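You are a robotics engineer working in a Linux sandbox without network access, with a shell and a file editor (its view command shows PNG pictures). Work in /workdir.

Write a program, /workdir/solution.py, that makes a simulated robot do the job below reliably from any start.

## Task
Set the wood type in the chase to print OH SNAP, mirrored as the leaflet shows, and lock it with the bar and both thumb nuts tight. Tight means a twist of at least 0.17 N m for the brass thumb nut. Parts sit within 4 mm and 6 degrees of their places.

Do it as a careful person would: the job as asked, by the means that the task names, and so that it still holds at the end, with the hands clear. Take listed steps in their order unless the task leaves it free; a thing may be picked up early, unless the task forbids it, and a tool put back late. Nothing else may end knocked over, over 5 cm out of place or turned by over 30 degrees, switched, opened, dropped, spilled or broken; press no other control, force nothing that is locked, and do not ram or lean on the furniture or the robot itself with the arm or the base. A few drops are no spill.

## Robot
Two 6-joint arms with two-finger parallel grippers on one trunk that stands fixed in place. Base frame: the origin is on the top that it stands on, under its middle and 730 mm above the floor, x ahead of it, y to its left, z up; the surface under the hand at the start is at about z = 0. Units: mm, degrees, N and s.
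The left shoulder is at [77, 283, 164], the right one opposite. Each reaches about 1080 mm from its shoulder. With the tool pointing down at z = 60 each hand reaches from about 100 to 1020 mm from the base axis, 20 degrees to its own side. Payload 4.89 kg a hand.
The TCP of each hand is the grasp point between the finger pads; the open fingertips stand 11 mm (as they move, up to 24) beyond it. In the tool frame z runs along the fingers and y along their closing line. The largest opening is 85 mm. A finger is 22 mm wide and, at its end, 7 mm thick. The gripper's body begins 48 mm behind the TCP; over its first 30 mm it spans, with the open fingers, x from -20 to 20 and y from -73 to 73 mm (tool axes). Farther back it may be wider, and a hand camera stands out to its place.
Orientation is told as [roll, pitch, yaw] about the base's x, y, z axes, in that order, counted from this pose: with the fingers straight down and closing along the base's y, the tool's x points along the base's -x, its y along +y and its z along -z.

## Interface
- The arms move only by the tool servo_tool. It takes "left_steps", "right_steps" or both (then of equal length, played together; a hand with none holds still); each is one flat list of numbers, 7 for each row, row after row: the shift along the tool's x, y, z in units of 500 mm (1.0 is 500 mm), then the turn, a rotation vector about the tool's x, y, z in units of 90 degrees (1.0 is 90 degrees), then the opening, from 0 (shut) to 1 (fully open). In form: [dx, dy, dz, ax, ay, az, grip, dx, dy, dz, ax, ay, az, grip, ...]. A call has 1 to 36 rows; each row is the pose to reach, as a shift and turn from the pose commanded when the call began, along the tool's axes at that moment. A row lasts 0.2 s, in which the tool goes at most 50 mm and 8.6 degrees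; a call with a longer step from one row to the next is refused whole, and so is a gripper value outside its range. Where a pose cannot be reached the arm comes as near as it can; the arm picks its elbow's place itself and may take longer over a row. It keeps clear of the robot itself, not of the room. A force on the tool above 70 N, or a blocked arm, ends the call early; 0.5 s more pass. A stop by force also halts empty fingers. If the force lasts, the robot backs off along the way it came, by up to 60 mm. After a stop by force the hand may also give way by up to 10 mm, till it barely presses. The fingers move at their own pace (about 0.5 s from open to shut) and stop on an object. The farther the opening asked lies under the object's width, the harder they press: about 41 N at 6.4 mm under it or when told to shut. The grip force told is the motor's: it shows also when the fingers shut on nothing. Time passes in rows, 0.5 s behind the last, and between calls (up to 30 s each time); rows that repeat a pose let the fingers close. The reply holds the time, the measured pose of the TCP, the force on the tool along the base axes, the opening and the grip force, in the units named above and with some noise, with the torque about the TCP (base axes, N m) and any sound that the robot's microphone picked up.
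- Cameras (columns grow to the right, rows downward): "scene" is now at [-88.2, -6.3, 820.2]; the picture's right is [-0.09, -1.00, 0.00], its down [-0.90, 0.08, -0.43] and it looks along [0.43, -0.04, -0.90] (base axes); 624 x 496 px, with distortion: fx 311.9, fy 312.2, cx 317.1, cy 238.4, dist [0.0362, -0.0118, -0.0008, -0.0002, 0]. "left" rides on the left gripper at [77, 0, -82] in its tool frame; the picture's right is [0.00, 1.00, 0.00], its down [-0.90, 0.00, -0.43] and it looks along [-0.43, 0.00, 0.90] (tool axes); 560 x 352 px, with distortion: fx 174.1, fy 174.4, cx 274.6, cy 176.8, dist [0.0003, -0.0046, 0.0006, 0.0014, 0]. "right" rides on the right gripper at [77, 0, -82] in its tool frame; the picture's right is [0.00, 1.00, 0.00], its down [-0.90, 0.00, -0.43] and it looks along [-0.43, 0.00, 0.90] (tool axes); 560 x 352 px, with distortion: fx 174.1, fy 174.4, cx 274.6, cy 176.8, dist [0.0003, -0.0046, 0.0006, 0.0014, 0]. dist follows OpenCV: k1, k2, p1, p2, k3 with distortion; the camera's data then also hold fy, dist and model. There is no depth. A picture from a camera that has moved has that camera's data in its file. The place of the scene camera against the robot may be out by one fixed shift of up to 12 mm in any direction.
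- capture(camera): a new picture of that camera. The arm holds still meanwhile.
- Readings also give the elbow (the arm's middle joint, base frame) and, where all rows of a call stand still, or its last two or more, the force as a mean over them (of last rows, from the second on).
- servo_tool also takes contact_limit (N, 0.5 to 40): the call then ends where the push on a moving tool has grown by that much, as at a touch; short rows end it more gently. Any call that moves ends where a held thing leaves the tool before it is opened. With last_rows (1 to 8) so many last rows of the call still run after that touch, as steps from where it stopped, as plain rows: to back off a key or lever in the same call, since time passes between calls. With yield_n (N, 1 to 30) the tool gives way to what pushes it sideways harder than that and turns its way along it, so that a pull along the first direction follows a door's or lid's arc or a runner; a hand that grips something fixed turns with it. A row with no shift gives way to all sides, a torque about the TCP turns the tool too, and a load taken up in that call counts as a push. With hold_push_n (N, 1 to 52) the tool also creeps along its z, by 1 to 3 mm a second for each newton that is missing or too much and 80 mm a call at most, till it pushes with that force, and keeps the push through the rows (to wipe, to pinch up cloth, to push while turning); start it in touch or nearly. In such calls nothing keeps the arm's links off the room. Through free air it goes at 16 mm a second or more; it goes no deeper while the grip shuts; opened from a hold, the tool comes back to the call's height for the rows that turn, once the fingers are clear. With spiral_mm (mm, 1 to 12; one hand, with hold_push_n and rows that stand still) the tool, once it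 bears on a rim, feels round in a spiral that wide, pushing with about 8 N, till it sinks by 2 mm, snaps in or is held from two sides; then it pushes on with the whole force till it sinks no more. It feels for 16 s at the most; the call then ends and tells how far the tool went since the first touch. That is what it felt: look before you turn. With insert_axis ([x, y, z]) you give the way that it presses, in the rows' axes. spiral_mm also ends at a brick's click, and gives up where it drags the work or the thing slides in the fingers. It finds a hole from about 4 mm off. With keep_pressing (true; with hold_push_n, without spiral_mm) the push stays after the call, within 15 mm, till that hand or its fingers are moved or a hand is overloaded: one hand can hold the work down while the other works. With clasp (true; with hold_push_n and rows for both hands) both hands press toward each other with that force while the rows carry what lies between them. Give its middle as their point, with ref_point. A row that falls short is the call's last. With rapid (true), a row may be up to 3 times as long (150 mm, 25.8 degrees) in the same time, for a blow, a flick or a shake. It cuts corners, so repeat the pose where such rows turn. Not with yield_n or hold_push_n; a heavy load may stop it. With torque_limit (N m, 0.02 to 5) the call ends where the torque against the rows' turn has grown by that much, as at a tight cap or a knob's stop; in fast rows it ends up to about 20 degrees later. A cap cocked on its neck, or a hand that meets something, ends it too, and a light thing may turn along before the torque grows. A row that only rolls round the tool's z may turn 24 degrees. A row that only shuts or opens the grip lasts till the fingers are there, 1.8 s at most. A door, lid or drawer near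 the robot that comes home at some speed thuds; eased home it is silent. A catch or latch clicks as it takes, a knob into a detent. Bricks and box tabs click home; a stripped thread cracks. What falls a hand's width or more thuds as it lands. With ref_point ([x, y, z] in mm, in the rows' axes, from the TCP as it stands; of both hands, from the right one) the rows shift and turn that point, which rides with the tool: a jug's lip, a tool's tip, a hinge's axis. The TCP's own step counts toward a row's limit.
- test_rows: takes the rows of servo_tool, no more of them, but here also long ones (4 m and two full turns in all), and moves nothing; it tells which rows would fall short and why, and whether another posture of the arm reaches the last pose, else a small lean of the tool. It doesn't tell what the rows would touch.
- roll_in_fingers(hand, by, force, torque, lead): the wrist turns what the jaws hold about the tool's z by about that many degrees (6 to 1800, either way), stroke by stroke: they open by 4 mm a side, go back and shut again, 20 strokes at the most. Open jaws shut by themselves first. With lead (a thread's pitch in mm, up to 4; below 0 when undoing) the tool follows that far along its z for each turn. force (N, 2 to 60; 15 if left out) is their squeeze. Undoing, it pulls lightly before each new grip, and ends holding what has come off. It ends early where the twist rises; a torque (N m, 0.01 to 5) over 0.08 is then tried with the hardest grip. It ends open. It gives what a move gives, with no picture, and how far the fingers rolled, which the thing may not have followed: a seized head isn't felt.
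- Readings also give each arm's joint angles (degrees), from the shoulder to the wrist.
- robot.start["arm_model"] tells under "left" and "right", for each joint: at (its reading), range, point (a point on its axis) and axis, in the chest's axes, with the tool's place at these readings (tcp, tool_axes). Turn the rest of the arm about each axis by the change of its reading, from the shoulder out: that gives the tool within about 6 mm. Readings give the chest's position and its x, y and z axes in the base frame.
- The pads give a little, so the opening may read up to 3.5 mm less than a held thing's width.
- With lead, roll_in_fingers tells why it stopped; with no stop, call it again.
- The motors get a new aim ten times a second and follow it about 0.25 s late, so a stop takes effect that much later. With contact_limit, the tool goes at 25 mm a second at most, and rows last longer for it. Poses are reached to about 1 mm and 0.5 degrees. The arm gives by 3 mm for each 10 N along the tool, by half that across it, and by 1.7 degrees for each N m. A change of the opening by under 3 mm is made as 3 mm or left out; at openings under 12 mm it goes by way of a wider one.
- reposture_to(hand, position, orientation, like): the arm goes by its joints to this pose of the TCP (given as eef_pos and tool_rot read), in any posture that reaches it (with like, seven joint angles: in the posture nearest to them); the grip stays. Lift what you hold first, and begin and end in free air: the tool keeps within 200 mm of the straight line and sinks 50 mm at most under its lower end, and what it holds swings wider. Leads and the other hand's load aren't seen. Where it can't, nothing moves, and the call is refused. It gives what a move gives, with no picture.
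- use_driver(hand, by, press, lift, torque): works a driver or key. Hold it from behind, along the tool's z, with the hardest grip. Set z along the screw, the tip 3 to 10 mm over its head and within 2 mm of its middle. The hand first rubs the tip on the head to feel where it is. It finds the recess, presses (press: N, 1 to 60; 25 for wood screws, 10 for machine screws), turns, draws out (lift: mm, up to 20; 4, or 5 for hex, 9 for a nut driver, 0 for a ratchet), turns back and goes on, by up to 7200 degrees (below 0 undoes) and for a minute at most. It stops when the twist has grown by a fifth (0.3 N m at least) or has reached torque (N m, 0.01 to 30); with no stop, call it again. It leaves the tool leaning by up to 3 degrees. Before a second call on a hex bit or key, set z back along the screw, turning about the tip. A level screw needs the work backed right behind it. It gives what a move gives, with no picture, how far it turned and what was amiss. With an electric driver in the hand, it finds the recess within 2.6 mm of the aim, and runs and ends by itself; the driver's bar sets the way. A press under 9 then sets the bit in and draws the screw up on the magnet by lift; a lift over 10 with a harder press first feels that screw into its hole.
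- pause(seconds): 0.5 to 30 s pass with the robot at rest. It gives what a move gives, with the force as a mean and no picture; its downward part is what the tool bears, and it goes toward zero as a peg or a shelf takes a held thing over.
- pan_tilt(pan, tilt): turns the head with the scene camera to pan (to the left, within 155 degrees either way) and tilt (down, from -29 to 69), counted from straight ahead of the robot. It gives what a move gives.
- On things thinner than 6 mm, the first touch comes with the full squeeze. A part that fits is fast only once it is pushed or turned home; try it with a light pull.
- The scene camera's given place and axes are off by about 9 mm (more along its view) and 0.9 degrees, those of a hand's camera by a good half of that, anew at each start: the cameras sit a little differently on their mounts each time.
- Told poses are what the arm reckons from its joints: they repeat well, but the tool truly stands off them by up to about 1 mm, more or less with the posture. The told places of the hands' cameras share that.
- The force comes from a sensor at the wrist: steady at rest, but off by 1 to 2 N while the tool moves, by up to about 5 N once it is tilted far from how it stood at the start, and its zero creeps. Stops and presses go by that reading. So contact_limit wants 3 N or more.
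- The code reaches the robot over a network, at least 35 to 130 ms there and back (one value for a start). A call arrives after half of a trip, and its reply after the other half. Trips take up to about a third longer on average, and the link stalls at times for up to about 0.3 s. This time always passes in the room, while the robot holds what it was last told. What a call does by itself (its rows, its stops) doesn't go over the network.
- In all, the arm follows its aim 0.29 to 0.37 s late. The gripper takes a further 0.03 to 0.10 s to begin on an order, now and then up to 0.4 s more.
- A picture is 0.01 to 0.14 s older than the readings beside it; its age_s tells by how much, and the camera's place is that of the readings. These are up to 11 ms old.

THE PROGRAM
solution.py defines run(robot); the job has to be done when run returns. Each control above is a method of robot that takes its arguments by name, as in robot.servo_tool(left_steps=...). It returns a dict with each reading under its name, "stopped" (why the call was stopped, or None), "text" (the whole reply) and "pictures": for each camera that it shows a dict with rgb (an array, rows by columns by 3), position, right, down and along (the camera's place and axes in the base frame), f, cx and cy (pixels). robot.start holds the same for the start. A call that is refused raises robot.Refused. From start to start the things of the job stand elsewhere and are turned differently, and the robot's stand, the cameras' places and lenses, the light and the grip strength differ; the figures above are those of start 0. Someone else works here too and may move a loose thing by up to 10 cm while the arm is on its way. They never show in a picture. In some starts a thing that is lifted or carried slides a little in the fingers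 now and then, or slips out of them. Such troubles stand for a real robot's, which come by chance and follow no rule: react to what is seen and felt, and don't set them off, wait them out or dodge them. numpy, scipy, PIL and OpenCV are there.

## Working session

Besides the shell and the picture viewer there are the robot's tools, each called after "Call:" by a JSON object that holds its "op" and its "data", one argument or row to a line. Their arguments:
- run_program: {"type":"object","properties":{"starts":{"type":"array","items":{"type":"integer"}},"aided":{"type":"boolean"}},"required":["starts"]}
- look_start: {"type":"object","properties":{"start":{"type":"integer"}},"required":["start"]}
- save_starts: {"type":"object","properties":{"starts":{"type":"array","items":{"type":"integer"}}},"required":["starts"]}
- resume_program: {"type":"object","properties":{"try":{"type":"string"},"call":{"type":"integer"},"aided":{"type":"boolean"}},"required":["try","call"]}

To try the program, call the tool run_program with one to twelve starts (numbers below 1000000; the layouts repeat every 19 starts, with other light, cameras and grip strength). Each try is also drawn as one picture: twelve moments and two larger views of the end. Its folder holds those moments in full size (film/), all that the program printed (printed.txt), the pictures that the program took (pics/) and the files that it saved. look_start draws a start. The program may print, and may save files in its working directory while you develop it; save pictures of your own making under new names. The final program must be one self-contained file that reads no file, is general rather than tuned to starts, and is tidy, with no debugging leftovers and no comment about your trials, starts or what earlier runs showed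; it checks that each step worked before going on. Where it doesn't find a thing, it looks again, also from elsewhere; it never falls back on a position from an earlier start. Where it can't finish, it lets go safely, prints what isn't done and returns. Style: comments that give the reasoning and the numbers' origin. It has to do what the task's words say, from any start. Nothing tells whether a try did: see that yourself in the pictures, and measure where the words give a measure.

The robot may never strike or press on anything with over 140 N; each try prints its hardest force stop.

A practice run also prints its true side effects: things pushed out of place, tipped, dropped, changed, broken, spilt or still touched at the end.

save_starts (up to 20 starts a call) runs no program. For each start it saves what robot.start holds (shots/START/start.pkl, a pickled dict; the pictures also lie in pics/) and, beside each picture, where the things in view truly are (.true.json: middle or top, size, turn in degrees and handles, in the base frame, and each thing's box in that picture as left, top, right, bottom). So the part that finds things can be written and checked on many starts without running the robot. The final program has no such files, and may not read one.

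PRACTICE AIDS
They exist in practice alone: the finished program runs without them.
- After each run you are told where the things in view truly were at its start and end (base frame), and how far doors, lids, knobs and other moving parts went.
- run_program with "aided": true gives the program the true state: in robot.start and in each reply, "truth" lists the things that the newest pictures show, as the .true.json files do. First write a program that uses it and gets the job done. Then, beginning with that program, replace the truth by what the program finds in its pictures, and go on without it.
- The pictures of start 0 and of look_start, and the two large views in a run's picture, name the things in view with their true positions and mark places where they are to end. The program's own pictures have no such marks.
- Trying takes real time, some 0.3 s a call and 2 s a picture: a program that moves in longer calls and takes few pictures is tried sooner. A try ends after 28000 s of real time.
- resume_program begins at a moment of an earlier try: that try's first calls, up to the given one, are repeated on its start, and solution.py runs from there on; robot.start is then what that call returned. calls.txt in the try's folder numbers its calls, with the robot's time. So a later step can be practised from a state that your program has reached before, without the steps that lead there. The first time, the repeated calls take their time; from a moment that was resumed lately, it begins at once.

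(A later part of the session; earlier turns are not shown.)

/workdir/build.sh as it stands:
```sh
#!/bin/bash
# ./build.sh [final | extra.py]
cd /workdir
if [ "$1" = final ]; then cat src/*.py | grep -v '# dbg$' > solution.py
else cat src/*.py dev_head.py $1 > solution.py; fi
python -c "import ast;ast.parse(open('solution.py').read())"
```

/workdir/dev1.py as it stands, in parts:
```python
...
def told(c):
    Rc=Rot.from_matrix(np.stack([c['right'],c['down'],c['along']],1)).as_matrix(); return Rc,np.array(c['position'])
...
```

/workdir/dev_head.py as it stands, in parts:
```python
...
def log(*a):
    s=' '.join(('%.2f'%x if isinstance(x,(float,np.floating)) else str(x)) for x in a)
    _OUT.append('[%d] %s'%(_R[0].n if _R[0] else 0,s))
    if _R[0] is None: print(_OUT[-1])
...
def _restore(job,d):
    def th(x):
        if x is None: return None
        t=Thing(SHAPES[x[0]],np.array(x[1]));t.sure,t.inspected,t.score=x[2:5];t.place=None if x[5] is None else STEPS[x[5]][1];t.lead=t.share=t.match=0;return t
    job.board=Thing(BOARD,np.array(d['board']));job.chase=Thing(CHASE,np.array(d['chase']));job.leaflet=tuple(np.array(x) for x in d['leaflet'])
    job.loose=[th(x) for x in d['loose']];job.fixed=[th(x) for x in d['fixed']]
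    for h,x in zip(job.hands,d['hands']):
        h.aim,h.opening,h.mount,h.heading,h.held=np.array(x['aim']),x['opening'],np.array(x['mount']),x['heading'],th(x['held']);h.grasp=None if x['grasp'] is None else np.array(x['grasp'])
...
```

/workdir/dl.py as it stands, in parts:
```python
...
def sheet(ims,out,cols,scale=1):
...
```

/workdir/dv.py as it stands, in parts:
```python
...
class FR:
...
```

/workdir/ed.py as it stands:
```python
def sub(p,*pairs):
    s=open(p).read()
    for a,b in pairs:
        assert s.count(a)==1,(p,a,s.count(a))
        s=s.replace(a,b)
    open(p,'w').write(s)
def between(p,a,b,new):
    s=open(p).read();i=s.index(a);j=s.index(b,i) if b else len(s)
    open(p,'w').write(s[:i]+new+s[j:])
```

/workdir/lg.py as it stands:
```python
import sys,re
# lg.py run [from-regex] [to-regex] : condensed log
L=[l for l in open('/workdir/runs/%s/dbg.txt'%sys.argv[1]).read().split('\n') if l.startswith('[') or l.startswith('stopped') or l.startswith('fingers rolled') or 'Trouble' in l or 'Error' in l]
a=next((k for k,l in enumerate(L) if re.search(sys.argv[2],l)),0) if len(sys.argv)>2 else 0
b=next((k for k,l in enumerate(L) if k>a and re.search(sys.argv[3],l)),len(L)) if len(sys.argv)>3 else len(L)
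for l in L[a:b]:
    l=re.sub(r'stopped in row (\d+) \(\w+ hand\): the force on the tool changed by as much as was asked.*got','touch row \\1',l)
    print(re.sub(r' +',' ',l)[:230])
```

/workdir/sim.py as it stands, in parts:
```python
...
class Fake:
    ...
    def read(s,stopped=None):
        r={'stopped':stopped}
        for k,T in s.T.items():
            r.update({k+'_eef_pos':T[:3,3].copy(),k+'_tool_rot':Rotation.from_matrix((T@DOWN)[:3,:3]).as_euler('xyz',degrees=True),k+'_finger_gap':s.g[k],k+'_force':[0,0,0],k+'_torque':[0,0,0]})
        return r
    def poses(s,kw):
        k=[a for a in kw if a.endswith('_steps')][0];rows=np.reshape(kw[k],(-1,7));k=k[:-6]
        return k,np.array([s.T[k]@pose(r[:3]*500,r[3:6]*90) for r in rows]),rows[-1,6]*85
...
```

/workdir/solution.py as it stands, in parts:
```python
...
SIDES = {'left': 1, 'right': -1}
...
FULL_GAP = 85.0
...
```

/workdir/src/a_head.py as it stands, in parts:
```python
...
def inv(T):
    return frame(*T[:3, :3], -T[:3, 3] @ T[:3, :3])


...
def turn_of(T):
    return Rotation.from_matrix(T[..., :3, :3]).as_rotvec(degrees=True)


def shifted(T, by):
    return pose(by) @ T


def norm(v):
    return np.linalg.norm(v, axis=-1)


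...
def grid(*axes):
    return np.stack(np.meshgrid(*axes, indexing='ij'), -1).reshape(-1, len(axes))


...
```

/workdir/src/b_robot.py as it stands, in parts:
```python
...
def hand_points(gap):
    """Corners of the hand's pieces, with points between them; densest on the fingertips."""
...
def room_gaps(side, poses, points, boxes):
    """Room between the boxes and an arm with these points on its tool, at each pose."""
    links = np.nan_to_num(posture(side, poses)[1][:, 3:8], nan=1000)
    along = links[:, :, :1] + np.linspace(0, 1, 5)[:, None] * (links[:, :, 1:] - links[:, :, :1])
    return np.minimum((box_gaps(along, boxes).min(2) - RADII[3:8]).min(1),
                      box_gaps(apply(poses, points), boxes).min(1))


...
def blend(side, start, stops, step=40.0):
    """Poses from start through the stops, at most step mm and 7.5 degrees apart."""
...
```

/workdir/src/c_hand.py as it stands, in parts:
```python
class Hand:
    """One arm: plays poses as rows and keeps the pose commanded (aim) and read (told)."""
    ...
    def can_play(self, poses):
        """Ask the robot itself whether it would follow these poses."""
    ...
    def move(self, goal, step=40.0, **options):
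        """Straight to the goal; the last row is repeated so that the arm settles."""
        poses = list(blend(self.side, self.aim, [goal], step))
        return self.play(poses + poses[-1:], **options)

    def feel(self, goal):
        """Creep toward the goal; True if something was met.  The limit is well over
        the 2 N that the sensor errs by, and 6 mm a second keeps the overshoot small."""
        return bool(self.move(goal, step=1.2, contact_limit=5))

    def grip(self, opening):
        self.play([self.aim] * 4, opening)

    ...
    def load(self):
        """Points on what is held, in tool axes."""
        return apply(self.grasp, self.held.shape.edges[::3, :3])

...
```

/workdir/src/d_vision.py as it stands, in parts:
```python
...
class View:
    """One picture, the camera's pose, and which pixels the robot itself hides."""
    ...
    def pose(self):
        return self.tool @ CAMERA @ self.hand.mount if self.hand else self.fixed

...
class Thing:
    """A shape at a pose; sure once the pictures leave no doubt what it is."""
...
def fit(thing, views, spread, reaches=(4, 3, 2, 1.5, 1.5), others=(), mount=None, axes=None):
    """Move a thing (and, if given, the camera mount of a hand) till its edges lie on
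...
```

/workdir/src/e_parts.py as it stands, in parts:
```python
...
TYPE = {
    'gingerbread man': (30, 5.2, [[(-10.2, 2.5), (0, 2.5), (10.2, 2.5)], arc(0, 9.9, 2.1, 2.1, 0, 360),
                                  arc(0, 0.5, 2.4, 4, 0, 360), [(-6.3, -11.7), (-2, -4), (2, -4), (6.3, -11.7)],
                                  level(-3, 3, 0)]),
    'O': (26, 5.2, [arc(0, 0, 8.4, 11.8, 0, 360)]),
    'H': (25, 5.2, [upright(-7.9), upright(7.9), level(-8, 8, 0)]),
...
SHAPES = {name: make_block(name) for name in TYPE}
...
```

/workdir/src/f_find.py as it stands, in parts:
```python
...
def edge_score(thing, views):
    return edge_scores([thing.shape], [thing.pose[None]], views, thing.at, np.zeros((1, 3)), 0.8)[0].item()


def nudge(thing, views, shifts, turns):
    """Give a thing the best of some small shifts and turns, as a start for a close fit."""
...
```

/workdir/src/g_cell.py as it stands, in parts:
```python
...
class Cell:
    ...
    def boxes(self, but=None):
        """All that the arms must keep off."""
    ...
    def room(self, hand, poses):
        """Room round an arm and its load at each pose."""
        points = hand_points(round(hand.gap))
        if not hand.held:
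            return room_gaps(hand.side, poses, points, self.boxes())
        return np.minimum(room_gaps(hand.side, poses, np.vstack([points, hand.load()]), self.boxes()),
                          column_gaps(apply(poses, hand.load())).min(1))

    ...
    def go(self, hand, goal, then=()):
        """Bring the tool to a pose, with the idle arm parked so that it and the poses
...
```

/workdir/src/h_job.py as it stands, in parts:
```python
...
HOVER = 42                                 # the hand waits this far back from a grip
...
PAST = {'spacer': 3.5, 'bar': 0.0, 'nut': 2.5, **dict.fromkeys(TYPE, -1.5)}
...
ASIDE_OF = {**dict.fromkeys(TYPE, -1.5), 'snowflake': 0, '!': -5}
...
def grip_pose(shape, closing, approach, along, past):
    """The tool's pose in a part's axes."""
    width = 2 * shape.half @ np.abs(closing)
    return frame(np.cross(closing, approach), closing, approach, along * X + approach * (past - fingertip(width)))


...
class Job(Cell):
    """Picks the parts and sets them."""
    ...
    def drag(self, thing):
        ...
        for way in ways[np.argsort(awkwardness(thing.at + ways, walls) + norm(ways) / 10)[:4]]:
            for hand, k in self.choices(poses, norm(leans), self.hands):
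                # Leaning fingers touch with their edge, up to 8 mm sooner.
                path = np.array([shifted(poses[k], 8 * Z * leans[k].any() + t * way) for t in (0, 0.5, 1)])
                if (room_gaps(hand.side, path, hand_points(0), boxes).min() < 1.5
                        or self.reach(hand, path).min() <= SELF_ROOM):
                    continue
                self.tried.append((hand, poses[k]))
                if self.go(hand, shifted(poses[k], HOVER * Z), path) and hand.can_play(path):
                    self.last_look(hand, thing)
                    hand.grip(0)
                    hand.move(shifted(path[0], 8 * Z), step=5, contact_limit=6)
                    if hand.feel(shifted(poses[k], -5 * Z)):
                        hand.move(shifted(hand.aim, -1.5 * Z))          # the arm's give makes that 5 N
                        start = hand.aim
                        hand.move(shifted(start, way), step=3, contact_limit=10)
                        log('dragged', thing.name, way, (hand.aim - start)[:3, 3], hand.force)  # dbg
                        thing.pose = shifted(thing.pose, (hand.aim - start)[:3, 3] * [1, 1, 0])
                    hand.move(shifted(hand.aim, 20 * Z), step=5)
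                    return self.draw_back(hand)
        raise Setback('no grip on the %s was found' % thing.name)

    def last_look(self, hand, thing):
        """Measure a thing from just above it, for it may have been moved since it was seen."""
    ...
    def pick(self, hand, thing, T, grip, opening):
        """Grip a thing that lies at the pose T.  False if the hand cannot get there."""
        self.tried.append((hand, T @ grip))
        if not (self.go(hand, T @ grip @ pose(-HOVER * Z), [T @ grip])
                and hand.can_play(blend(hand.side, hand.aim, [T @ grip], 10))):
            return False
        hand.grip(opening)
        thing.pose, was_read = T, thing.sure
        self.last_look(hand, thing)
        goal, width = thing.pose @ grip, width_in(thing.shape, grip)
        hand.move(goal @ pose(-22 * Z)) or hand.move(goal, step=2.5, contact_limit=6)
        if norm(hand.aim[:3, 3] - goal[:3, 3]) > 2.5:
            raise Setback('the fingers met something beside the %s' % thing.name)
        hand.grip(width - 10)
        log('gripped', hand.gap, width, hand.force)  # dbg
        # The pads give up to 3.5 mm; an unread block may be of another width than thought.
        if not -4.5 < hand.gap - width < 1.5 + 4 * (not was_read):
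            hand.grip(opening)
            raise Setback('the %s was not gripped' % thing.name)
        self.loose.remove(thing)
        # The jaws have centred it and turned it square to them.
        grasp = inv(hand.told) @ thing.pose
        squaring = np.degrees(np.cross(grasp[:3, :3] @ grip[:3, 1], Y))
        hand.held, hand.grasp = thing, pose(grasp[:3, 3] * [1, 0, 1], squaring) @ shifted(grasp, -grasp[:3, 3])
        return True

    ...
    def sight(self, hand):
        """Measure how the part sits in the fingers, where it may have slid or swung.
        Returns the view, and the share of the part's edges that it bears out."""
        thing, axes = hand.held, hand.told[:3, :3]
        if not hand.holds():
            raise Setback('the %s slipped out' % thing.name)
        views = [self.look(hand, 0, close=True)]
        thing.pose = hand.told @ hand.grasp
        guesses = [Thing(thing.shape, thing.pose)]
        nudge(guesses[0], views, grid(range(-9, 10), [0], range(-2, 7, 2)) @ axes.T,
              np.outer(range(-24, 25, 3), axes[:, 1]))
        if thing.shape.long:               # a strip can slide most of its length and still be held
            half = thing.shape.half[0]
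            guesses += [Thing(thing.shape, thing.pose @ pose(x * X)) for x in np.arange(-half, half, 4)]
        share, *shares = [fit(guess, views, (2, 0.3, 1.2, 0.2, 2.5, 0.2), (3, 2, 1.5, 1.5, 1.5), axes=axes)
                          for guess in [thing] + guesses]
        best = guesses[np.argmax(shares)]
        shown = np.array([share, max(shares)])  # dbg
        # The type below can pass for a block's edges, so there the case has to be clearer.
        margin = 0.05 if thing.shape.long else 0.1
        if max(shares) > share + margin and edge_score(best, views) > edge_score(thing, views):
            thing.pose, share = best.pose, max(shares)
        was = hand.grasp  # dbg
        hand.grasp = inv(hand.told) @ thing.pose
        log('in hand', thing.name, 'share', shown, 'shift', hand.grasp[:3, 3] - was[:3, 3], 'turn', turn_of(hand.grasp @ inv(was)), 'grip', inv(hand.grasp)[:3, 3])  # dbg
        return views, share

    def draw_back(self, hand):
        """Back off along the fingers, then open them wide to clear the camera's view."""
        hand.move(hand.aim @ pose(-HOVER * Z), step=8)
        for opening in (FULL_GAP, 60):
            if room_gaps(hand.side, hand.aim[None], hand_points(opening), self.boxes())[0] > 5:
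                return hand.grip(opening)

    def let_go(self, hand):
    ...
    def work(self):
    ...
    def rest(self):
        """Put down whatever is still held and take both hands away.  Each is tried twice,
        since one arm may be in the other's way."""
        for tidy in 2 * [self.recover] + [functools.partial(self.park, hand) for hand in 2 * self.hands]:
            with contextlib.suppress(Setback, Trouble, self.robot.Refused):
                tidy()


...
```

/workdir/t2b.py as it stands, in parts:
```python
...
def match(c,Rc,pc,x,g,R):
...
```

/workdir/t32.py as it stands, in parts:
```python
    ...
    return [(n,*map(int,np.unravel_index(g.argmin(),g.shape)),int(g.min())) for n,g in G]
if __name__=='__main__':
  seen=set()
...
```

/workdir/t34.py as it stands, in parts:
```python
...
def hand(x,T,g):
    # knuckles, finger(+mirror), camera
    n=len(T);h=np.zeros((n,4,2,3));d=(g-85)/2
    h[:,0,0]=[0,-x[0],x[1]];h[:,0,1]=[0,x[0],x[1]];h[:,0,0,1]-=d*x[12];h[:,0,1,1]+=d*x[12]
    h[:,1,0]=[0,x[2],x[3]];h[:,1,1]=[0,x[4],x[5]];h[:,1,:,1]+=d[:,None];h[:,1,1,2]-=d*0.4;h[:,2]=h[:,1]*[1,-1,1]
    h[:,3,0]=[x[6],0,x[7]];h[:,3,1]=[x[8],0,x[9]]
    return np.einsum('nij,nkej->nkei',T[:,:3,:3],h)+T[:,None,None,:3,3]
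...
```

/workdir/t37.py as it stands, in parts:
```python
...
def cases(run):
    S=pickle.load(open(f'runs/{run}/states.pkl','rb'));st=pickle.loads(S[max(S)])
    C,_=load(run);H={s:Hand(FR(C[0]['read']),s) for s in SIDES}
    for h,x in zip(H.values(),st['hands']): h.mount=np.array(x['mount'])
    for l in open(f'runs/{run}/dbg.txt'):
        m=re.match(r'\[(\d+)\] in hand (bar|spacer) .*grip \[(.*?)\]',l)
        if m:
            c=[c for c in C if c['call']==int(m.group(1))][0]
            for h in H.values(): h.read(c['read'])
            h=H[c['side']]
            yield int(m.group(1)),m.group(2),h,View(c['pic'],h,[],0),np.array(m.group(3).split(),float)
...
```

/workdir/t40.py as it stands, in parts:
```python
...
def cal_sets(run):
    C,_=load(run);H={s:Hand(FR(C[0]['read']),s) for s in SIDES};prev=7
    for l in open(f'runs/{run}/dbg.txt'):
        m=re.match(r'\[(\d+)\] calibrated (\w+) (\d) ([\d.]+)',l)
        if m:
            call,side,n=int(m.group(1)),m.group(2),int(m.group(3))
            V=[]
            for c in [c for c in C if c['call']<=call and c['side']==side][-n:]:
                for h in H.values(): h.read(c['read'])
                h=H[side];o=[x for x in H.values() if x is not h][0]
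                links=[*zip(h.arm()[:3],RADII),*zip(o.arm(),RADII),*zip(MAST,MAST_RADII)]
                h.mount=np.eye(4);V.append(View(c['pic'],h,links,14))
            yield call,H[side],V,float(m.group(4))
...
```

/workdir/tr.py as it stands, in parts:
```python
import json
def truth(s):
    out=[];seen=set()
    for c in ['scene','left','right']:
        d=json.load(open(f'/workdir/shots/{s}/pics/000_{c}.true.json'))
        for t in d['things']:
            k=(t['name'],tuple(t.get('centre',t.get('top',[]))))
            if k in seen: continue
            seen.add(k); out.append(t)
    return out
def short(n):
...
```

```bash
cd /workdir && python lg.py 020_start1907 | awk '/== step H/{f=1} f' | head -60 | cut -c1-200; python - <<'E'
import pickle,numpy as np
L=pickle.load(open(f'/workdir/runs/020_start1907/log.pkl','rb'))
L=[l for l in L if l[0]!='tag']
for k in range(268,284):
    n,kw,r=L[k]
    rows=[(kk,v) for kk,v in kw.items() if 'steps' in kk]
    s=rows[0][0].split('_')[0] if rows else 'left'
    print(k,n,len(rows[0][1])//7 if rows else '',np.round(rows[0][1][-7:],3).tolist() if rows else '',{a:b for a,b in kw.items() if 'steps' not in a},r.get('clock'),r.get(s+'_eef_pos'),r.get(s+'_tool_rot'),r.get(s+'_finger_gap'),r.get(s+'_force'),r.get('stopped'))
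print(L[279][2]['text'])
E
```

```text
[233] == step H cpu 47
[240] hover right H [ 328. -426. 23.] tilt 0 sure 1 score 132 lead 0 share 0.71 match 0.85 
[243] gripped 33.90 34.00 [-0.3 0.2 1.2]
[246] stop right stopped in row 6 (right hand): the held thing left the tool; the commanded pose is now the measured one [258.51 -13.83 5.36] [0.2 0. 0.2] [ 343.8 -349.2 91.1]
[246] SETBACK the H slipped out
[256] dropped H [ 338. -381. 19.] tilt 86 sure 0 score 44 lead 6 share 0.47 match 0.01 
[256] == step H cpu 48
[262] inspect 2 H [ 339. -385. 23.] tilt 0 sure 1 score 118 lead 27 share 0.70 match 0.74 
[267] hover right H [ 339. -384. 23.] tilt 0 sure 1 score 123 lead 0 share 0.81 match 0.85 
[270] gripped 33.90 34.00 [0.2 0.2 0. ]
[275] in hand H share [0.38 0.41] shift [ 0.37 -0.09 0.18] turn [ 0. -0.31 -0.01] grip [-2.05 -0.09 24.95]
[277] in hand H share [0.5 0.46] shift [ 1.09 -0.04 0.28] turn [-0. -0.63 -0. ] grip [-3.41 -0.13 25.19]
[277] chase 0.72 [-0.43 0.57 0.01] 0.30
[279] stop right stopped in row 19 (right hand): the force on the tool passed its limit at 70 N (the readings are from after the stop); the commanded pose is now the measured one [ 0.03 -0.17 -6.69] [
[279] down H (0, 0) met True height 7.87 low 1.20 [ 0.8 -0.5 1.4] spare [-2.92 -0. 0. ] home [-0.92 0. 0. ]
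[282] in hand H share [0.46 0.35] shift [-0.61 -0.06 0.24] turn [-0. -0.04 -0. ] grip [-2.82 -0.19 25.44]
[282] chase 0.80 [-0.02 0.17 0.1 ] 0.05
[284] down H (0, 0) met True height 7.66 low 1.20 [0.7 0.1 0.5] spare [-2.92 -0. 0. ] home [-0.92 0. 0. ]
[287] in hand H share [0.52 0.34] shift [-0.14 -0.03 -0.27] turn [ 0. -0.94 -0.01] grip [-3.09 -0.21 25.12]
[287] chase 0.77 [ 0.14 -0.12 0.05] -0.05
[289] down H (-0.8, 0) met True height 8.09 low 1.20 [0.1 0.4 0.8] spare [-2.92 -0. 0. ] home [-0.92 0. 0. ]
[292] in hand H share [0.48 0.26] shift [-0.15 -0.04 -0.28] turn [-0. -0.21 -0. ] grip [-3.02 -0.25 24.84]
[292] chase 0.73 [-0.04 -0.05 0.08] 0.05
[294] down H (0.8, 0) met True height 8.41 low 1.20 [0.3 0.1 0.5] spare [-2.92 -0. 0. ] home [-0.92 0. 0. ]
[297] in hand H share [0.5 0.32] shift [ 0.08 0.02 -0.55] turn [-0. 0.27 0. ] grip [-2.97 -0.23 24.3 ]
[297] chase 0.79 [-0.03 0.2 0.03] -0.05
[299] down H (0, -0.8) met True height 8.84 low 1.20 [0.6 0.7 0.9] spare [-2.92 -0. 0. ] home [-0.92 0. 0. ]
[302] in hand H share [0.52 0.58] shift [ 0.23 -0.02 0.08] turn [-0. 0.31 -0. ] grip [-3.07 -0.25 24.39]
[302] chase 0.76 [-0.09 0.01 -0.03] 0.04
[304] down H (0, 0.8) met True height 8.65 low 1.20 [0.1 0.3 0.5] spare [-2.92 -0. 0. ] home [-0.92 0. 0. ]
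[305] SETBACK the H did not go in
[308] in hand H share [0.3 0.62] shift [2.32 0.16 1.84] turn [-0. 0.06 0.02] grip [-5.41 -0.09 26.18]
[312] put aside [0. 0. 0.] [ 460.8 -423. 55.6] [0.6 1. 1.1]
[315] == step H cpu 49
[321] inspect 2 H [ 459. -422. 22.] tilt 0 sure 1 score 110 lead 19 share 0.71 match 0.76 
[326] hover right H [ 458. -422. 23.] tilt 0 sure 1 score 103 lead 0 share 0.69 match 0.70 
[329] gripped 33.90 34.00 [1. 0.6 2.2]
[333] in hand H share [0.79 0.79] shift [-0.17 -0.08 -0.23] turn [ 0.01 0.38 -0.02] grip [-1.3 -0.08 25.07]
[335] in hand H share [0.62 0.62] shift [ 0.22 -0.05 -0.38] turn [ 0. -0.5 -0.01] grip [-1.74 -0.12 24.67]
[335] chase 0.77 [ 0.1 -0.02 -0.06] -0.09
[337] down H (0, 0) met False height 1.44 low 1.20 [0.7 0.7 0.2] spare [-2.92 -0. 0. ] home [-0.92 0. 0. ]
[343] chase 0.72 [ 0.06 -0.13 0.04] 0.05
[343] CHECK H 0.89 88.74 [-1.03 0.3 0.8 ] [-0.04 -0.09 0.05] 0.87
[343] == step snowflake cpu 50
[350] hover left snowf [203. 225. 23.] tilt 0 sure 1 score 150 lead 0 share 0.82 match 0.81 
[353] gripped 33.90 34.00 [0.2 0.1 0.3]
[357] in hand snowflake share [0.73 0.73] shift [ 0.01 0.3 -0.69] turn [0.01 0.57 0.01] grip [-0.28 -0.31 24.66]
[359] in hand snowflake share [0.72 0.67] shift [ 0.29 0.08 -0.39] turn [ 0. -0.08 -0. ] grip [ 0.05 -0.39 24.27]
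[359] chase 0.86 [ 0.07 -0.5 0.02] -0.33
[361] down snowflake (0, 0) met False height 1.25 low 1.20 [-0.6 -0.6 -0.1] spare [-0.52 -0. 0. ] home [0. 0. 0.]
[367] chase 0.79 [ 0.17 -0.22 0.04] 0.01
[367] CHECK snowflake 0.75 148.31 [-0.07 0.1 -0. ] [-0.06 -0.23 0.15] 0.90
[367] == step S cpu 50
[374] hover right S [ 458. -248. 23.] tilt 0 sure 1 score 148 lead 0 share 0.78 match 0.81 
[377] gripped 33.90 34.00 [0.5 0.3 0.4]
[381] in hand S share [0.72 0.72] shift [-0.41 -0.02 -0.25] turn [ 0. 0.22 -0.01] grip [-2.68 0.02 24.48]
[383] in hand S share [0.72 0.72] shift [-0.01 0.01 -0. ] turn [ 0. 0.08 -0.01] grip [-2.73 0.01 24.47]
[383] chase 0.70 [-0.68 0.95 -0.01] 0.26
[385] down S (0, 0) met False height 1.28 low 1.20 [0.5 0.4 0.4] spare [-1.8 -1.2 0. ] home [0. 0.3 0. ]
[391] chase 0.74 [-0.06 -0.34 -0.06] -0.01
268 servo_tool 2 [0.0, -0.0, 0.04, -0.0, 0.0, -0.001, 0.612] {} 405.8 [338.6, -385.2, 70.0] [0.0, -0.3, -81.6] 52.1 [0.3, -0.3, 0.2] None
269 servo_tool 10 [-0.0, 0.0, 0.044, -0.0, 0.0, -0.001, 0.612] {'contact_limit': 6} 408.5 [338.8, -385.9, 47.4] [0.0, -0.3, -81.1] 52.1 [0.2, 0.2, 0.3] None
270 servo_tool 4 [0.0, 0.0, 0.0, 0.0, 0.0, 0.0, 0.282] {} 410.2 [338.8, -385.9, 47.4] [0.0, -0.3, -81.1] 33.9 [0.2, 0.2, 0.0] None
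271 servo_tool 10 [-0.0, -0.0, -0.084, 0.0, 0.0, 0.0, 0.282] {'contact_limit': 6} 412.9 [338.7, -385.7, 89.4] [0.0, -0.3, -81.1] 33.9 [0.2, 0.1, -0.2] None
272 test_rows 23 [0.613, 0.224, -0.016, -0.006, -0.0, -1.903, 0.282] {} None None None None None None
273 servo_tool 22 [0.586, 0.215, -0.015, -0.006, -0.0, -1.82, 0.282] {} 418.1 [400.0, -79.7, 96.8] [0.0, -0.1, 82.4] 33.9 [0.0, -0.8, -0.5] None
274 servo_tool 2 [-0.028, -0.002, -0.0, 0.0, -0.0, -0.083, 0.282] {} 419.2 [403.1, -66.2, 96.7] [-0.1, -0.4, 90.1] 33.9 [0.2, 0.0, 0.0] None
275 capture   {'camera': 'right'} None None None None None None
276 servo_tool 2 [-0.001, 0.0, 0.024, -0.0, 0.004, 0.0, 0.282] {} 420.4 [402.4, -65.5, 84.9] [0.0, 0.0, 90.1] 33.9 [0.5, -0.2, 0.2] None
277 capture   {'camera': 'right'} None None None None None None
278 servo_tool 2 [-0.004, -0.001, 0.003, 0.0, 0.007, -0.003, 0.282] {} 421.6 [402.9, -63.3, 84.0] [0.1, 0.5, 90.1] 33.9 [0.1, -0.6, 0.2] None
279 servo_tool 22 [-0.001, -0.0, 0.049, 0.0, 0.001, -0.001, 0.282] {'contact_limit': 5} 425.9 [403.2, -63.1, 65.5] [-0.1, 0.4, 90.5] 29.1 [0.8, -0.5, 1.4] stopped in row 19 (right hand): the force on the tool passed its limit at 70 N (the readings are from after the stop); the commanded pose is now the measured one
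280 servo_tool 2 [0.0, -0.0, -0.038, -0.0, -0.0, 0.0, 0.282] {} 427.0 [402.9, -63.2, 84.1] [-0.3, 0.5, 90.5] 29.1 [0.4, 0.3, -0.5] None
281 servo_tool 2 [0.0, 0.0, -0.0, -0.001, 0.004, 0.002, 0.282] {} 428.1 [403.0, -63.1, 84.0] [-0.2, 1.0, 90.5] 29.1 [0.6, 0.0, -0.3] None
282 capture   {'camera': 'right'} None None None None None None
283 servo_tool 2 [0.001, -0.0, 0.002, -0.0, -0.0, -0.0, 0.282] {} 429.3 [402.8, -63.2, 82.8] [-0.2, 1.0, 90.5] 29.1 [0.4, 0.2, -0.3] None
clock: 425.9
left_eef_pos: [437.7, 561.2, 380.9]
left_tool_rot: [0.1, 0.2, 39.9]
left_force: [-0.9, -0.1, -0.1]
left_torque: [-0.01, -0.14, 0.01]
left_finger_gap: 85.1
left_grip_force: 0.2
left_joint angles: [-39.9, -14.7, 0.0, 97.6, 82.8, 90.1, 0.0]
left_elbow: [-18.0, 346.0, 575.0]
right_eef_pos: [403.2, -63.1, 65.5]
right_tool_rot: [-0.1, 0.4, 90.5]
right_force: [0.8, -0.5, 1.4]
right_torque: [0.14, 0.05, 0.0]
right_finger_gap: 29.1
right_grip_force: 18.2
right_joint angles: [30.6, 12.8, 0.0, 120.8, 133.5, 90.4, -59.8]
right_elbow: [137.9, -366.1, 577.9]
right joints allow a turn about the tool's z of: [230.0, -110.0]
chest position: [-0.0, -0.1, 163.9]
chest axes: [[1.0, 0.0, 0.0], [0.0, 1.0, 0.0], [0.0, 0.0, 1.0]]
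head pan, tilt: [-15.4, 55.2]
stops so far: 1, the hardest at 70 N
stopped in row 19 (right hand): the force on the tool passed its limit at 70 N (the readings are from after the stop); the commanded pose is now the measured one
```

```bash
cd /workdir && python - <<'E'
from dl import *
C,_=load('020_start1907')
ims=[c['pic']['rgb'][110:330,130:420] for c in C if c['call'] in (267,275,277,282,302,308,333,335)]
print([c['call'] for c in C if 260<c['call']<340])
sheet(ims,'v/a.png',4,1.7)
E
```

```text
[262, 267, 275, 277, 282, 287, 292, 297, 302, 308, 318, 321, 326, 333, 335]
```

View /workdir/v/a.png

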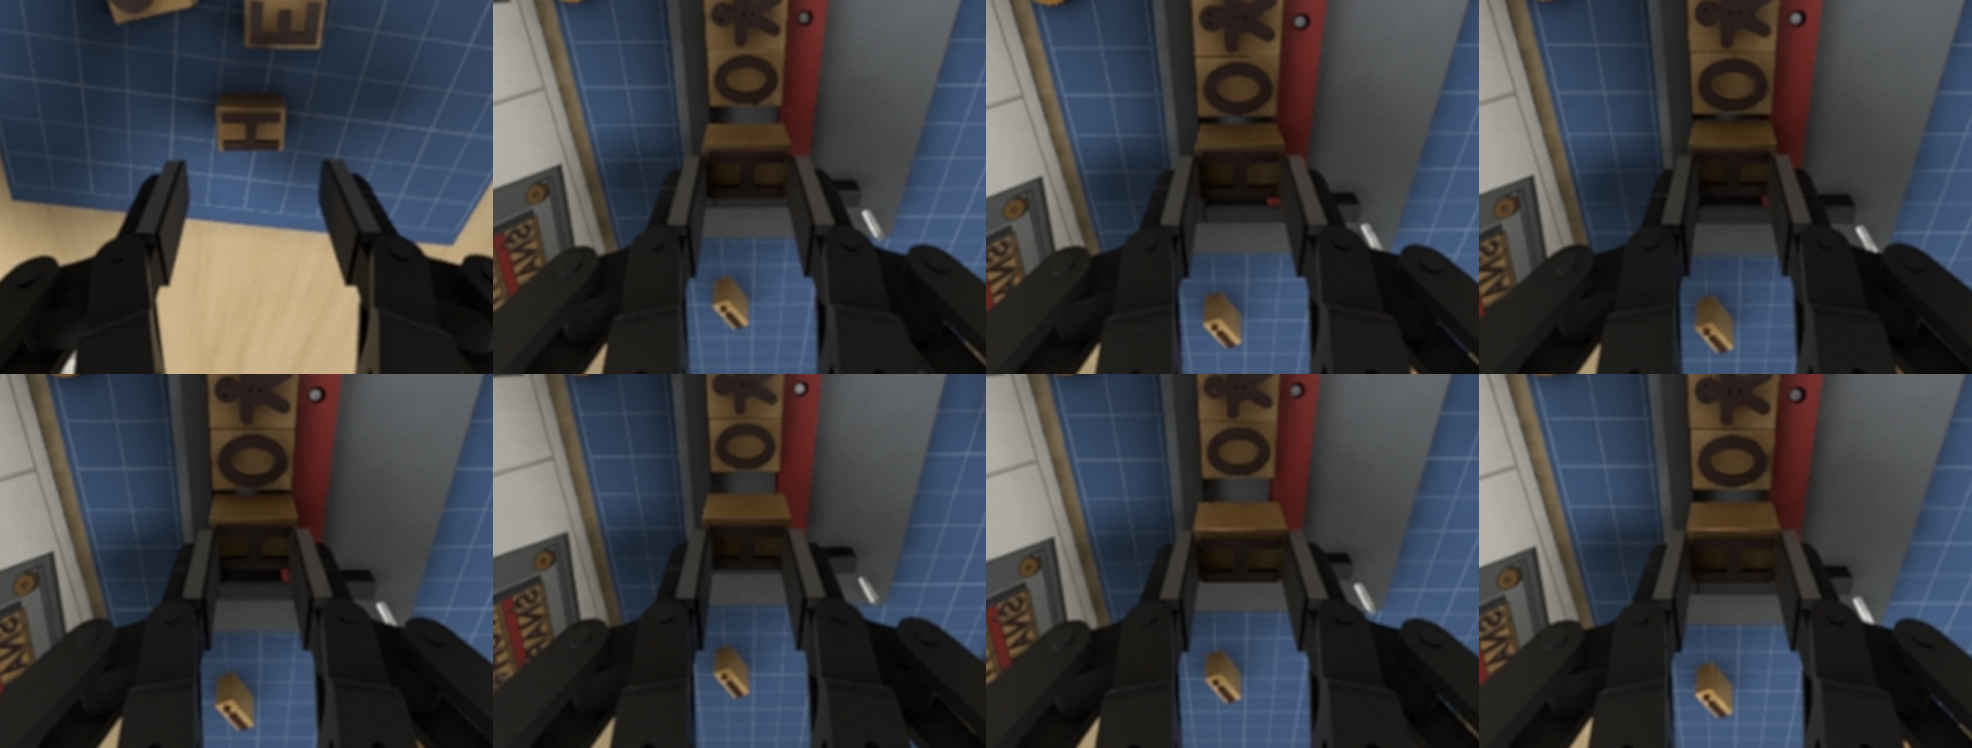

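```bash
cd /workdir && grep -h "SETBACK" runs/01[4-9]*/dbg.txt runs/020*/dbg.txt | sed 's/^\[[0-9]*\] //' | sort | uniq -c | sort -rn; python - <<'E'
import re,glob,numpy as np
for f in sorted(glob.glob('/workdir/runs/01[4-9]*/dbg.txt')+glob.glob('/workdir/runs/020*/dbg.txt')):
    for l in open(f):
        m=re.match(r'\[(\d+)\] in hand (.*) share \[(.*?)\] shift \[(.*?)\] turn \[(.*?)\]',l)
        if m:
            sh,s,t=[np.array(m.group(k).split(),float) for k in (3,4,5)]
            if np.abs(s).max()>2.2 or abs(t[1])>5 or sh.max()<0.55: print(f.split('/')[3],m.group(1),m.group(2),sh,s,t)
        if 'slipped' in l: print(f.split('/')[3],l.strip())
E
```

```text
     19 SETBACK the bar did not come up
     11 SETBACK the P did not come up
      6 SETBACK the left camera did not make out the chase
      4 SETBACK the P is not where it was
      3 SETBACK the N is not where it was
      2 SETBACK the spacer slipped out
      2 SETBACK the nut slipped out
      2 SETBACK the P slipped out
      1 SETBACK the snowflake slipped out
      1 SETBACK the snowflake is not where it was
      1 SETBACK the nut was not gripped
      1 SETBACK the nut did not run down its stud
      1 SETBACK the gingerbread man slipped out
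      1 SETBACK the fingers met something beside the P
      1 SETBACK the bar does not sit in its place
      1 SETBACK the P was not gripped
      1 SETBACK the O slipped out
      1 SETBACK the N slipped out
      1 SETBACK the H slipped out
      1 SETBACK the H did not go in
      1 SETBACK the A slipped out
      1 SETBACK the A is not where it was
      1 SETBACK the ! is not where it was
      1 SETBACK no grip on the P was found
014_start14 360 H [0.54 0.49] [ 0.17  0.01 -0.48] [ 0.02  1.03 -0.01]
014_start14 [525] SETBACK the P slipped out
014_start4 310 snowflake [0.52 0.52] [ 0.26  0.17 -0.49] [ 0.02 -0.96 -0.  ]
014_start4 312 snowflake [0.49 0.49] [ 0.05  0.21 -0.1 ] [0.01 1.25 0.01]
014_start4 332 S [0.53 0.47] [-0.27  0.08 -0.41] [ 0.01 -1.7   0.  ]
014_start4 496 nut [0.53 0.53] [0.59 0.06 0.14] [ 0.  -0.1 -0. ]
014_start7 443 P [0.45 0.45] [ 0.01 -0.05  0.09] [-0.01 -0.15  0.01]
017_start192 [141] SETBACK the spacer slipped out
017_start192 363 H [0.43 0.43] [ 0.29  0.   -0.14] [0.   0.21 0.  ]
017_start192 753 bar [0.34 0.23] [ 0.53 -0.06 -0.22] [ 0.   -0.53 -0.08]
017_start192 755 bar [0.43 0.22] [0.09 0.   0.28] [-0.    0.86 -0.06]
017_start192 760 bar [0.43 0.34] [-0.47  0.15 -0.11] [0.01 0.69 0.04]
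017_start198 [167] SETBACK the gingerbread man slipped out
017_start198 423 N [0.88 0.82] [ 0.25  0.17 -2.33] [-0.01 -1.9   0.02]
017_start203 342 P [0.46 0.47] [-0.57  0.04 -0.11] [ 0.02  1.04 -0.02]
017_start206 [480] SETBACK the nut slipped out
017_start207 140 spacer [0.42 0.42] [ 0.06  0.21 -0.38] [0.01 0.18 0.01]
018_start1901 [394] SETBACK the snowflake slipped out
018_start1901 436 snowflake [0.54 0.54] [ 0.31  0.17 -0.62] [-0.   -0.07  0.02]
018_start1901 [537] SETBACK the A slipped out
018_start1901 [798] SETBACK the nut slipped out
018_start1904 280 snowflake [0.52 0.44] [-0.18  0.11 -0.09] [-0.    1.95  0.01]
018_start1904 [361] SETBACK the N slipped out
018_start1905 [211] SETBACK the O slipped out
018_start1911 379 ! [0.52 0.52] [-0.09  0.04  0.03] [ 0.   -0.1  -0.01]
020_start1902 523 P [0.42 0.37] [ 0.2   0.12 -0.27] [ 0.    0.57 -0.  ]
020_start1907 [143] SETBACK the spacer slipped out
020_start1907 [246] SETBACK the H slipped out
020_start1907 275 H [0.38 0.41] [ 0.37 -0.09  0.18] [ 0.   -0.31 -0.01]
020_start1907 277 H [0.5  0.46] [ 1.09 -0.04  0.28] [-0.   -0.63 -0.  ]
020_start1907 282 H [0.46 0.35] [-0.61 -0.06  0.24] [-0.   -0.04 -0.  ]
020_start1907 287 H [0.52 0.34] [-0.14 -0.03 -0.27] [ 0.   -0.94 -0.01]
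020_start1907 292 H [0.48 0.26] [-0.15 -0.04 -0.28] [-0.   -0.21 -0.  ]
020_start1907 297 H [0.5  0.32] [ 0.08  0.02 -0.55] [-0.    0.27  0.  ]
020_start1907 308 H [0.3  0.62] [2.32 0.16 1.84] [-0.    0.06  0.02]
020_start1907 [450] SETBACK the P slipped out
020_start1908 351 P [0.2  0.71] [2.29 0.01 0.28] [ 0.  -6.4 -0. ]
020_start1916 339 snowflake [0.52 0.54] [ 0.35  0.24 -1.21] [0.01 0.49 0.  ]
020_start1916 341 snowflake [0.52 0.47] [ 0.43  0.   -0.6 ] [-0.    0.15  0.  ]
020_start1916 389 N [0.47 0.54] [-0.7   0.07  0.27] [-0.   -0.49  0.01]
```

```bash
cd /workdir && cat > t41.py <<'E'
from dv import *
import re
def cases(run):
    S=pickle.load(open(f'runs/{run}/states.pkl','rb'));st=pickle.loads(S[max(S)])
    C,_=load(run);H={s:Hand(FR(C[0]['read']),s) for s in SIDES}
    for h,x in zip(H.values(),st['hands']): h.mount=np.array(x['mount'])
    for l in open(f'runs/{run}/dbg.txt'):
        m=re.match(r'\[(\d+)\] in hand (.*) share \[(.*?)\] shift \[(.*?)\] turn \[(.*?)\] grip \[(.*?)\]',l)
        if m and m.group(2) in TYPE:
            c=[c for c in C if c['call']==int(m.group(1))][0]
            for h in H.values(): h.read(c['read'])
            h=H[c['side']]
            yield int(m.group(1)),m.group(2),h,View(c['pic'],h,[],0),np.array(m.group(6).split(),float)
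def nominal(name,h,v):
    best=None
    for s in (1,-1):
        g=grip_pose(SHAPES[name],s*Y,-Z,ASIDE_OF[name],PAST[name]);T=h.told@inv(g)
        if T[0,1]>0.9 and T[2,2]>0.95: return T
if __name__=='__main__':
  for run in sys.argv[1:]:
    for call,name,h,v,g in cases(run):
        T0=nominal(name,h,v)
        if T0 is None or abs(g[1])>2: continue
        axes=h.told[:3,:3];out=[]
        def f(t):
            s=fit(t,[v],(2,0.3,1.2,0.2,2.5,0.2),(3,2,1.5,1.5,1.5),axes=axes)
            d=(t.at-T0[:3,3])@axes
            return round(s,2),round(edge_score(t,[v])),d[[0,2]].round(1).tolist(),round(float(turn_of(t.pose@inv(T0))@axes[:,1]))
        base=f(Thing(SHAPES[name],T0))
        for zs in (range(-2,3,2),range(4,7,2),range(8,11,2)):
            t=Thing(SHAPES[name],shifted(T0,np.mean(zs)*axes[:,2]))
            nudge(t,[v],grid(range(-9,10),[0],np.array(zs)-np.mean(zs))@axes.T,np.outer(range(-24,25,3),axes[:,1]))
            out.append(f(t))
        jump=[o for o in out if o[0]>base[0]+0.03 and norm(np.subtract(o[2],base[2]))>1.5]
        if jump or base[0]<0.5: print(run,call,name,base,out,flush=True)
E
(python t41.py 020_start1907 020_start1908 020_start1902 020_start1916 018_start1901 > v/o1.txt &  python t41.py 020_start1906 020_start1914 020_start2099 018_start1904 018_start1911 014_start4 014_start7 > v/o2.txt; wait); cat v/o1.txt v/o2.txt | sed 's/np.float64//g'
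```

```text
020_start1907 275 H ((0.4), 8, [0.3, 0.3], 0) [((0.51), 132, [2.1, 3.3], -2), ((0.71), 137, [-0.3, 6.2], -4), ((0.6), 135, [-1.2, 7.5], -2)]
020_start1907 277 H ((0.45), 72, [1.8, -0.0], 0) [((0.44), 78, [2.1, -0.3], -1), ((0.38), 83, [0.2, 3.8], 1), ((0.58), 82, [-1.6, 7.8], -1)]
020_start1907 282 H ((0.38), -3, [0.4, -0.5], 2) [((0.46), 83, [1.7, -0.0], -10), ((0.38), 54, [0.2, 5.6], 1), ((0.23), 63, [-1.7, 7.7], -1)]
020_start1907 287 H ((0.4), -8, [0.2, -0.6], 2) [((0.41), 74, [1.7, -0.4], -10), ((0.68), 67, [0.6, 7.0], 0), ((0.44), 70, [2.5, 10.7], 13)]
020_start1907 292 H ((0.48), 12, [0.5, 0.1], 0) [((0.57), 52, [1.1, -0.4], -4), ((0.38), 51, [1.0, 4.3], 0), ((0.56), 68, [2.5, 10.7], 13)]
020_start1907 297 H ((0.47), 8, [0.5, -0.3], 1) [((0.53), 71, [1.1, -0.8], -5), ((0.42), 62, [2.6, 5.7], 10), ((0.44), 67, [2.4, 10.7], 13)]
020_start1907 302 H ((0.46), 15, [0.6, -0.0], 1) [((0.49), 50, [1.1, -0.6], -3), ((0.46), 53, [1.4, 4.4], 2), ((0.43), 66, [2.4, 10.6], 13)]
020_start1907 308 H ((0.22), -89, [-0.0, -0.4], 1) [((0.57), 113, [2.9, 1.9], -2), ((0.68), 132, [0.9, 6.6], 0), ((0.68), 129, [0.3, 7.5], 1)]
020_start1916 469 P ((0.78), 68, [0.2, -0.1], 0) [((0.78), 68, [0.2, -0.1], 0), ((0.84), 71, [-1.3, 2.3], 1), ((0.4), 68, [-4.2, 7.6], 3)]
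020_start1914 245 O ((0.26), -77, [0.2, 0.1], 0) [((0.34), -10, [-4.5, -1.4], 17), ((0.38), -11, [-8.0, 4.0], 2), ((0.42), -10, [-7.7, 8.2], -22)]
020_start1914 530 N ((0.14), -37, [-0.8, -0.1], 0) [((0.51), -2, [-2.5, -0.4], 8), ((0.36), 0, [-6.3, 3.8], 10), ((0.4), -6, [-10.0, 7.7], 11)]
018_start1904 312 snowflake ((0.34), 0, [-0.2, -0.3], 0) [((0.41), 58, [1.2, 2.4], 11), ((0.55), 66, [-0.6, 5.9], 7), ((0.46), 65, [-1.6, 7.6], 11)]
018_start1904 314 snowflake ((0.37), 28, [1.0, -0.0], 0) [((0.47), 54, [1.4, 2.8], 11), ((0.4), 56, [-0.4, 5.9], 17), ((0.35), 50, [0.2, 7.8], 18)]
018_start1911 255 S ((0.36), -31, [1.3, 0.2], -1) [((0.32), 0, [1.9, 2.0], 17), ((0.29), 9, [0.0, 4.2], 24), ((0.29), 9, [-2.4, 8.1], 21)]
014_start4 310 snowflake ((0.48), 63, [0.3, -0.2], 1) [((0.56), 66, [0.5, -0.3], -2), ((0.45), 63, [-2.7, 3.5], 1), ((0.32), 43, [-7.0, 7.6], -4)]
014_start7 443 P ((0.47), 104, [-0.5, -0.3], 0) [((0.47), 105, [-0.6, -0.1], 0), ((0.5), 106, [-3.1, 3.6], 1), ((0.3), 100, [-6.3, 7.9], 1)]
```

```bash
cd /workdir && python - <<'E'
from ed import *
sub('src/h_job.py',("""        guesses = [Thing(thing.shape, thing.pose)]
        nudge(guesses[0], views, grid(range(-9, 10), [0], range(-2, 7, 2)) @ axes.T,
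              np.outer(range(-24, 25, 3), axes[:, 1]))
""","""        # One camera shows depth only weakly, so try several, down to the fingers' very tips.
        guesses = [Thing(thing.shape, shifted(thing.pose, depth * axes[:, 2])) for depth in (0, 4, 8)]
        for guess in guesses:
            nudge(guess, views, grid(range(-9, 10), [0], (-1.5, 0, 1.5)) @ axes.T,
                  np.outer(range(-24, 25, 3), axes[:, 1]))
"""),
("""        if not (self.go(hand, T @ grip @ pose(-HOVER * Z), [T @ grip])
                and hand.can_play(blend(hand.side, hand.aim, [T @ grip], 10))):
            return False
        hand.grip(opening)
""","""        hand.grip(opening)                 # beforehand, since wide fingers need more room by the robot's own feet
        if not (self.go(hand, T @ grip @ pose(-HOVER * Z), [T @ grip])
                and hand.can_play(blend(hand.side, hand.aim, [T @ grip], 10))):
            self.open_wide(hand)
            return False
"""),
("""    def draw_back(self, hand):
        \"\"\"Back off along the fingers, then open them wide to clear the camera's view.\"\"\"
        hand.move(hand.aim @ pose(-HOVER * Z), step=8)
        for opening in (FULL_GAP, 60):
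            if room_gaps(hand.side, hand.aim[None], hand_points(opening), self.boxes())[0] > 5:
                return hand.grip(opening)
""","""    def open_wide(self, hand):
        \"\"\"Take the fingers out of the camera's view, as far as there is room.\"\"\"
        for opening in (FULL_GAP, 60):
            if room_gaps(hand.side, hand.aim[None], hand_points(opening), self.boxes())[0] > 5:
                return hand.grip(opening)

    def draw_back(self, hand):
        hand.move(hand.aim @ pose(-HOVER * Z), step=8)
        self.open_wide(hand)
"""),
("""                if self.go(hand, shifted(poses[k], HOVER * Z), path) and hand.can_play(path):
                    self.last_look(hand, thing)
                    hand.grip(0)
                    hand.move(shifted(path[0], 8 * Z), step=5, contact_limit=6)
                    if hand.feel(shifted(poses[k], -5 * Z)):
                        hand.move(shifted(hand.aim, -1.5 * Z))          # the arm's give makes that 5 N
                        start = hand.aim
                        hand.move(shifted(start, way), step=3, contact_limit=10)
                        log('dragged', thing.name, way, (hand.aim - start)[:3, 3], hand.force)  # dbg
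                        thing.pose = shifted(thing.pose, (hand.aim - start)[:3, 3] * [1, 1, 0])
                    hand.move(shifted(hand.aim, 20 * Z), step=5)
                    return self.draw_back(hand)
""","""                hand.grip(40)              # still wide enough to see between
                if self.go(hand, shifted(poses[k], HOVER * Z), path) and hand.can_play(path):
                    self.last_look(hand, thing)
                    hand.grip(0)
                    hand.move(shifted(path[0], 8 * Z), step=5, contact_limit=6)
                    if hand.feel(shifted(poses[k], -5 * Z)):
                        start = hand.aim   # a steady push follows the thing down from the board's edge
                        hand.move(shifted(start, way), step=1.5, hold_push_n=6)
                        log('dragged', thing.name, way, (hand.told - start)[:3, 3], hand.force)  # dbg
                        thing.pose = shifted(thing.pose, (hand.told - start)[:3, 3] * [1, 1, 0])
                    hand.move(shifted(hand.told, 20 * Z), step=5)
                    return self.draw_back(hand)
                self.open_wide(hand)
"""))
E
cat mkres.py; cat x4.py | cut -c1-200
```

```text
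import sys,pickle
# mkres.py RUN CALL : writes x4.py that restores the job's state at that mark and goes on
import numpy as np
d=pickle.loads(pickle.load(open('/workdir/runs/%s/states.pkl'%sys.argv[1],'rb'))[int(sys.argv[2])])
def plain(x):
    if isinstance(x,dict): return {k:plain(v) for k,v in x.items()}
    if isinstance(x,(list,tuple)): return [plain(v) for v in x]
    return x.tolist() if hasattr(x,'tolist') else x
open('/workdir/x4.py','w').write('''_STATE=%r
def _resume(robot):
    job=Job(robot);_restore(job,_STATE)
    for h in job.hands: h.calibrated=True
    try: job.work()
    except (Trouble,Setback) as e: print('Stopped',e)
    job.rest()
'''%plain(d))
_STATE={'board': [[6.123233995736766e-17, 1.0, 0.0, 345.0], [-1.0, 6.123233995736766e-17, 0.0, -130.0], [0.0, 0.0, 1.0, 11.0], [0.0, 0.0, 0.0, 1.0]], 'chase': [[0.004026566556616213, 0.999991892397516
def _resume(robot):
    job=Job(robot);_restore(job,_STATE)
    for h in job.hands: h.calibrated=True
    try: job.work()
    except (Trouble,Setback) as e: print('Stopped',e)
    job.rest()
```

```bash
cd /workdir && python - <<'E'
from ed import *
sub('src/h_job.py',("""                        log('dragged', thing.name, way, (hand.told - start)[:3, 3], hand.force)  # dbg
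                        thing.pose = shifted(thing.pose, (hand.told - start)[:3, 3] * [1, 1, 0])
                    hand.move(shifted(hand.told, 20 * Z), step=5)
""","""                        log('dragged', thing.name, way, (hand.told - start)[:3, 3], hand.force)  # dbg
                        hand.aim = hand.told
                        thing.pose = shifted(thing.pose, (hand.aim - start)[:3, 3] * [1, 1, 0])
                    hand.move(shifted(hand.aim, 20 * Z), step=5)
"""))
E
python mkres.py 020_start1910 263 && cat >> x4.py <<'E'
def _resume(robot):
    global STEPS
    job=Job(robot);_restore(job,_STATE)
    for h in job.hands: h.calibrated=True
    STEPS=STEPS[:7];job.setbacks=3
    try: job.work()
    except (Trouble,Setback) as e: print('Stopped',e)
    job.rest()
E
./build.sh x4.py
```

```text
(no output)
```

Call:
{"op": "resume_program", "data": {
  "try": "020_start1910",
  "call": 263,
  "aided": true
}}

```text
start 1910: the program ran to its end; ended at 757 s after 197 calls; force stops 0; side effects: none; picture: runs/021_start1910/film.png
truly, at the start (base frame, mm): gingerbread man block middle [195.0, 9.0, 23.0], turned 97.0 degrees; letter o block middle [323.0, 367.0, 23.0], turned -131.0 degrees; letter h block middle [418.0, -224.0, 23.0], turned -29.0 degrees; snowflake block middle [164.0, 62.0, 23.0], turned -115.0 degrees; letter s block middle [334.0, -93.0, 23.0], turned -122.0 degrees; letter a block middle [325.0, 431.0, 23.0], turned 180.0 degrees; letter p block middle [208.0, -164.0, 23.0], turned -135.0 degrees; exclamation mark block middle [346.0, 236.0, 23.0], turned -171.0 degrees; line spacer middle [392.0, 366.0, 17.0], turned -93.0 degrees; locking bar middle [118.0, -165.0, 6.0], turned 88.0 degrees; brass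 thumb nut middle [250.0, -73.0, 16.0], turned 4.0 degrees; brass thumb nut middle [286.0, -319.0, 16.0], turned 28.0 degrees; wood type greeting leaflet middle [560.0, 70.0, 133.0], turned -90.0 degrees; printing chase middle [320.0, 70.0, 27.0], turned -90.0 degrees; letter e block middle [295.0, -180.0, 23.0], turned -83.0 degrees; blue project board middle [295.0, 70.0, 6.0], turned -90.0 degrees
truly, at the end (base frame, mm): gingerbread man block middle [353.0, 27.0, 33.0], turned -90.0 degrees; letter o block middle [353.0, 55.0, 33.0], turned -90.0 degrees; letter h block middle [353.0, 81.0, 33.0], turned 90.0 degrees; snowflake block middle [353.0, 111.0, 33.0], turned 90.0 degrees; letter s block middle [301.0, 24.0, 33.0], turned 90.0 degrees; letter n block middle [301.0, 49.0, 33.0], turned -90.0 degrees; letter a block middle [325.0, 431.0, 23.0], turned 180.0 degrees; letter p block middle [208.0, -164.0, 23.0], turned -135.0 degrees; exclamation mark block middle [346.0, 236.0, 23.0], turned -171.0 degrees; line spacer middle [327.0, 70.0, 27.0], turned -90.0 degrees; locking bar middle [118.0, -165.0, 6.0], turned 88.0 degrees; brass thumb nut middle [250.0, -73.0, 16.0], turned 4.0 degrees; brass thumb nut middle [286.0, -319.0, 16.0], turned 28.0 degrees
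```

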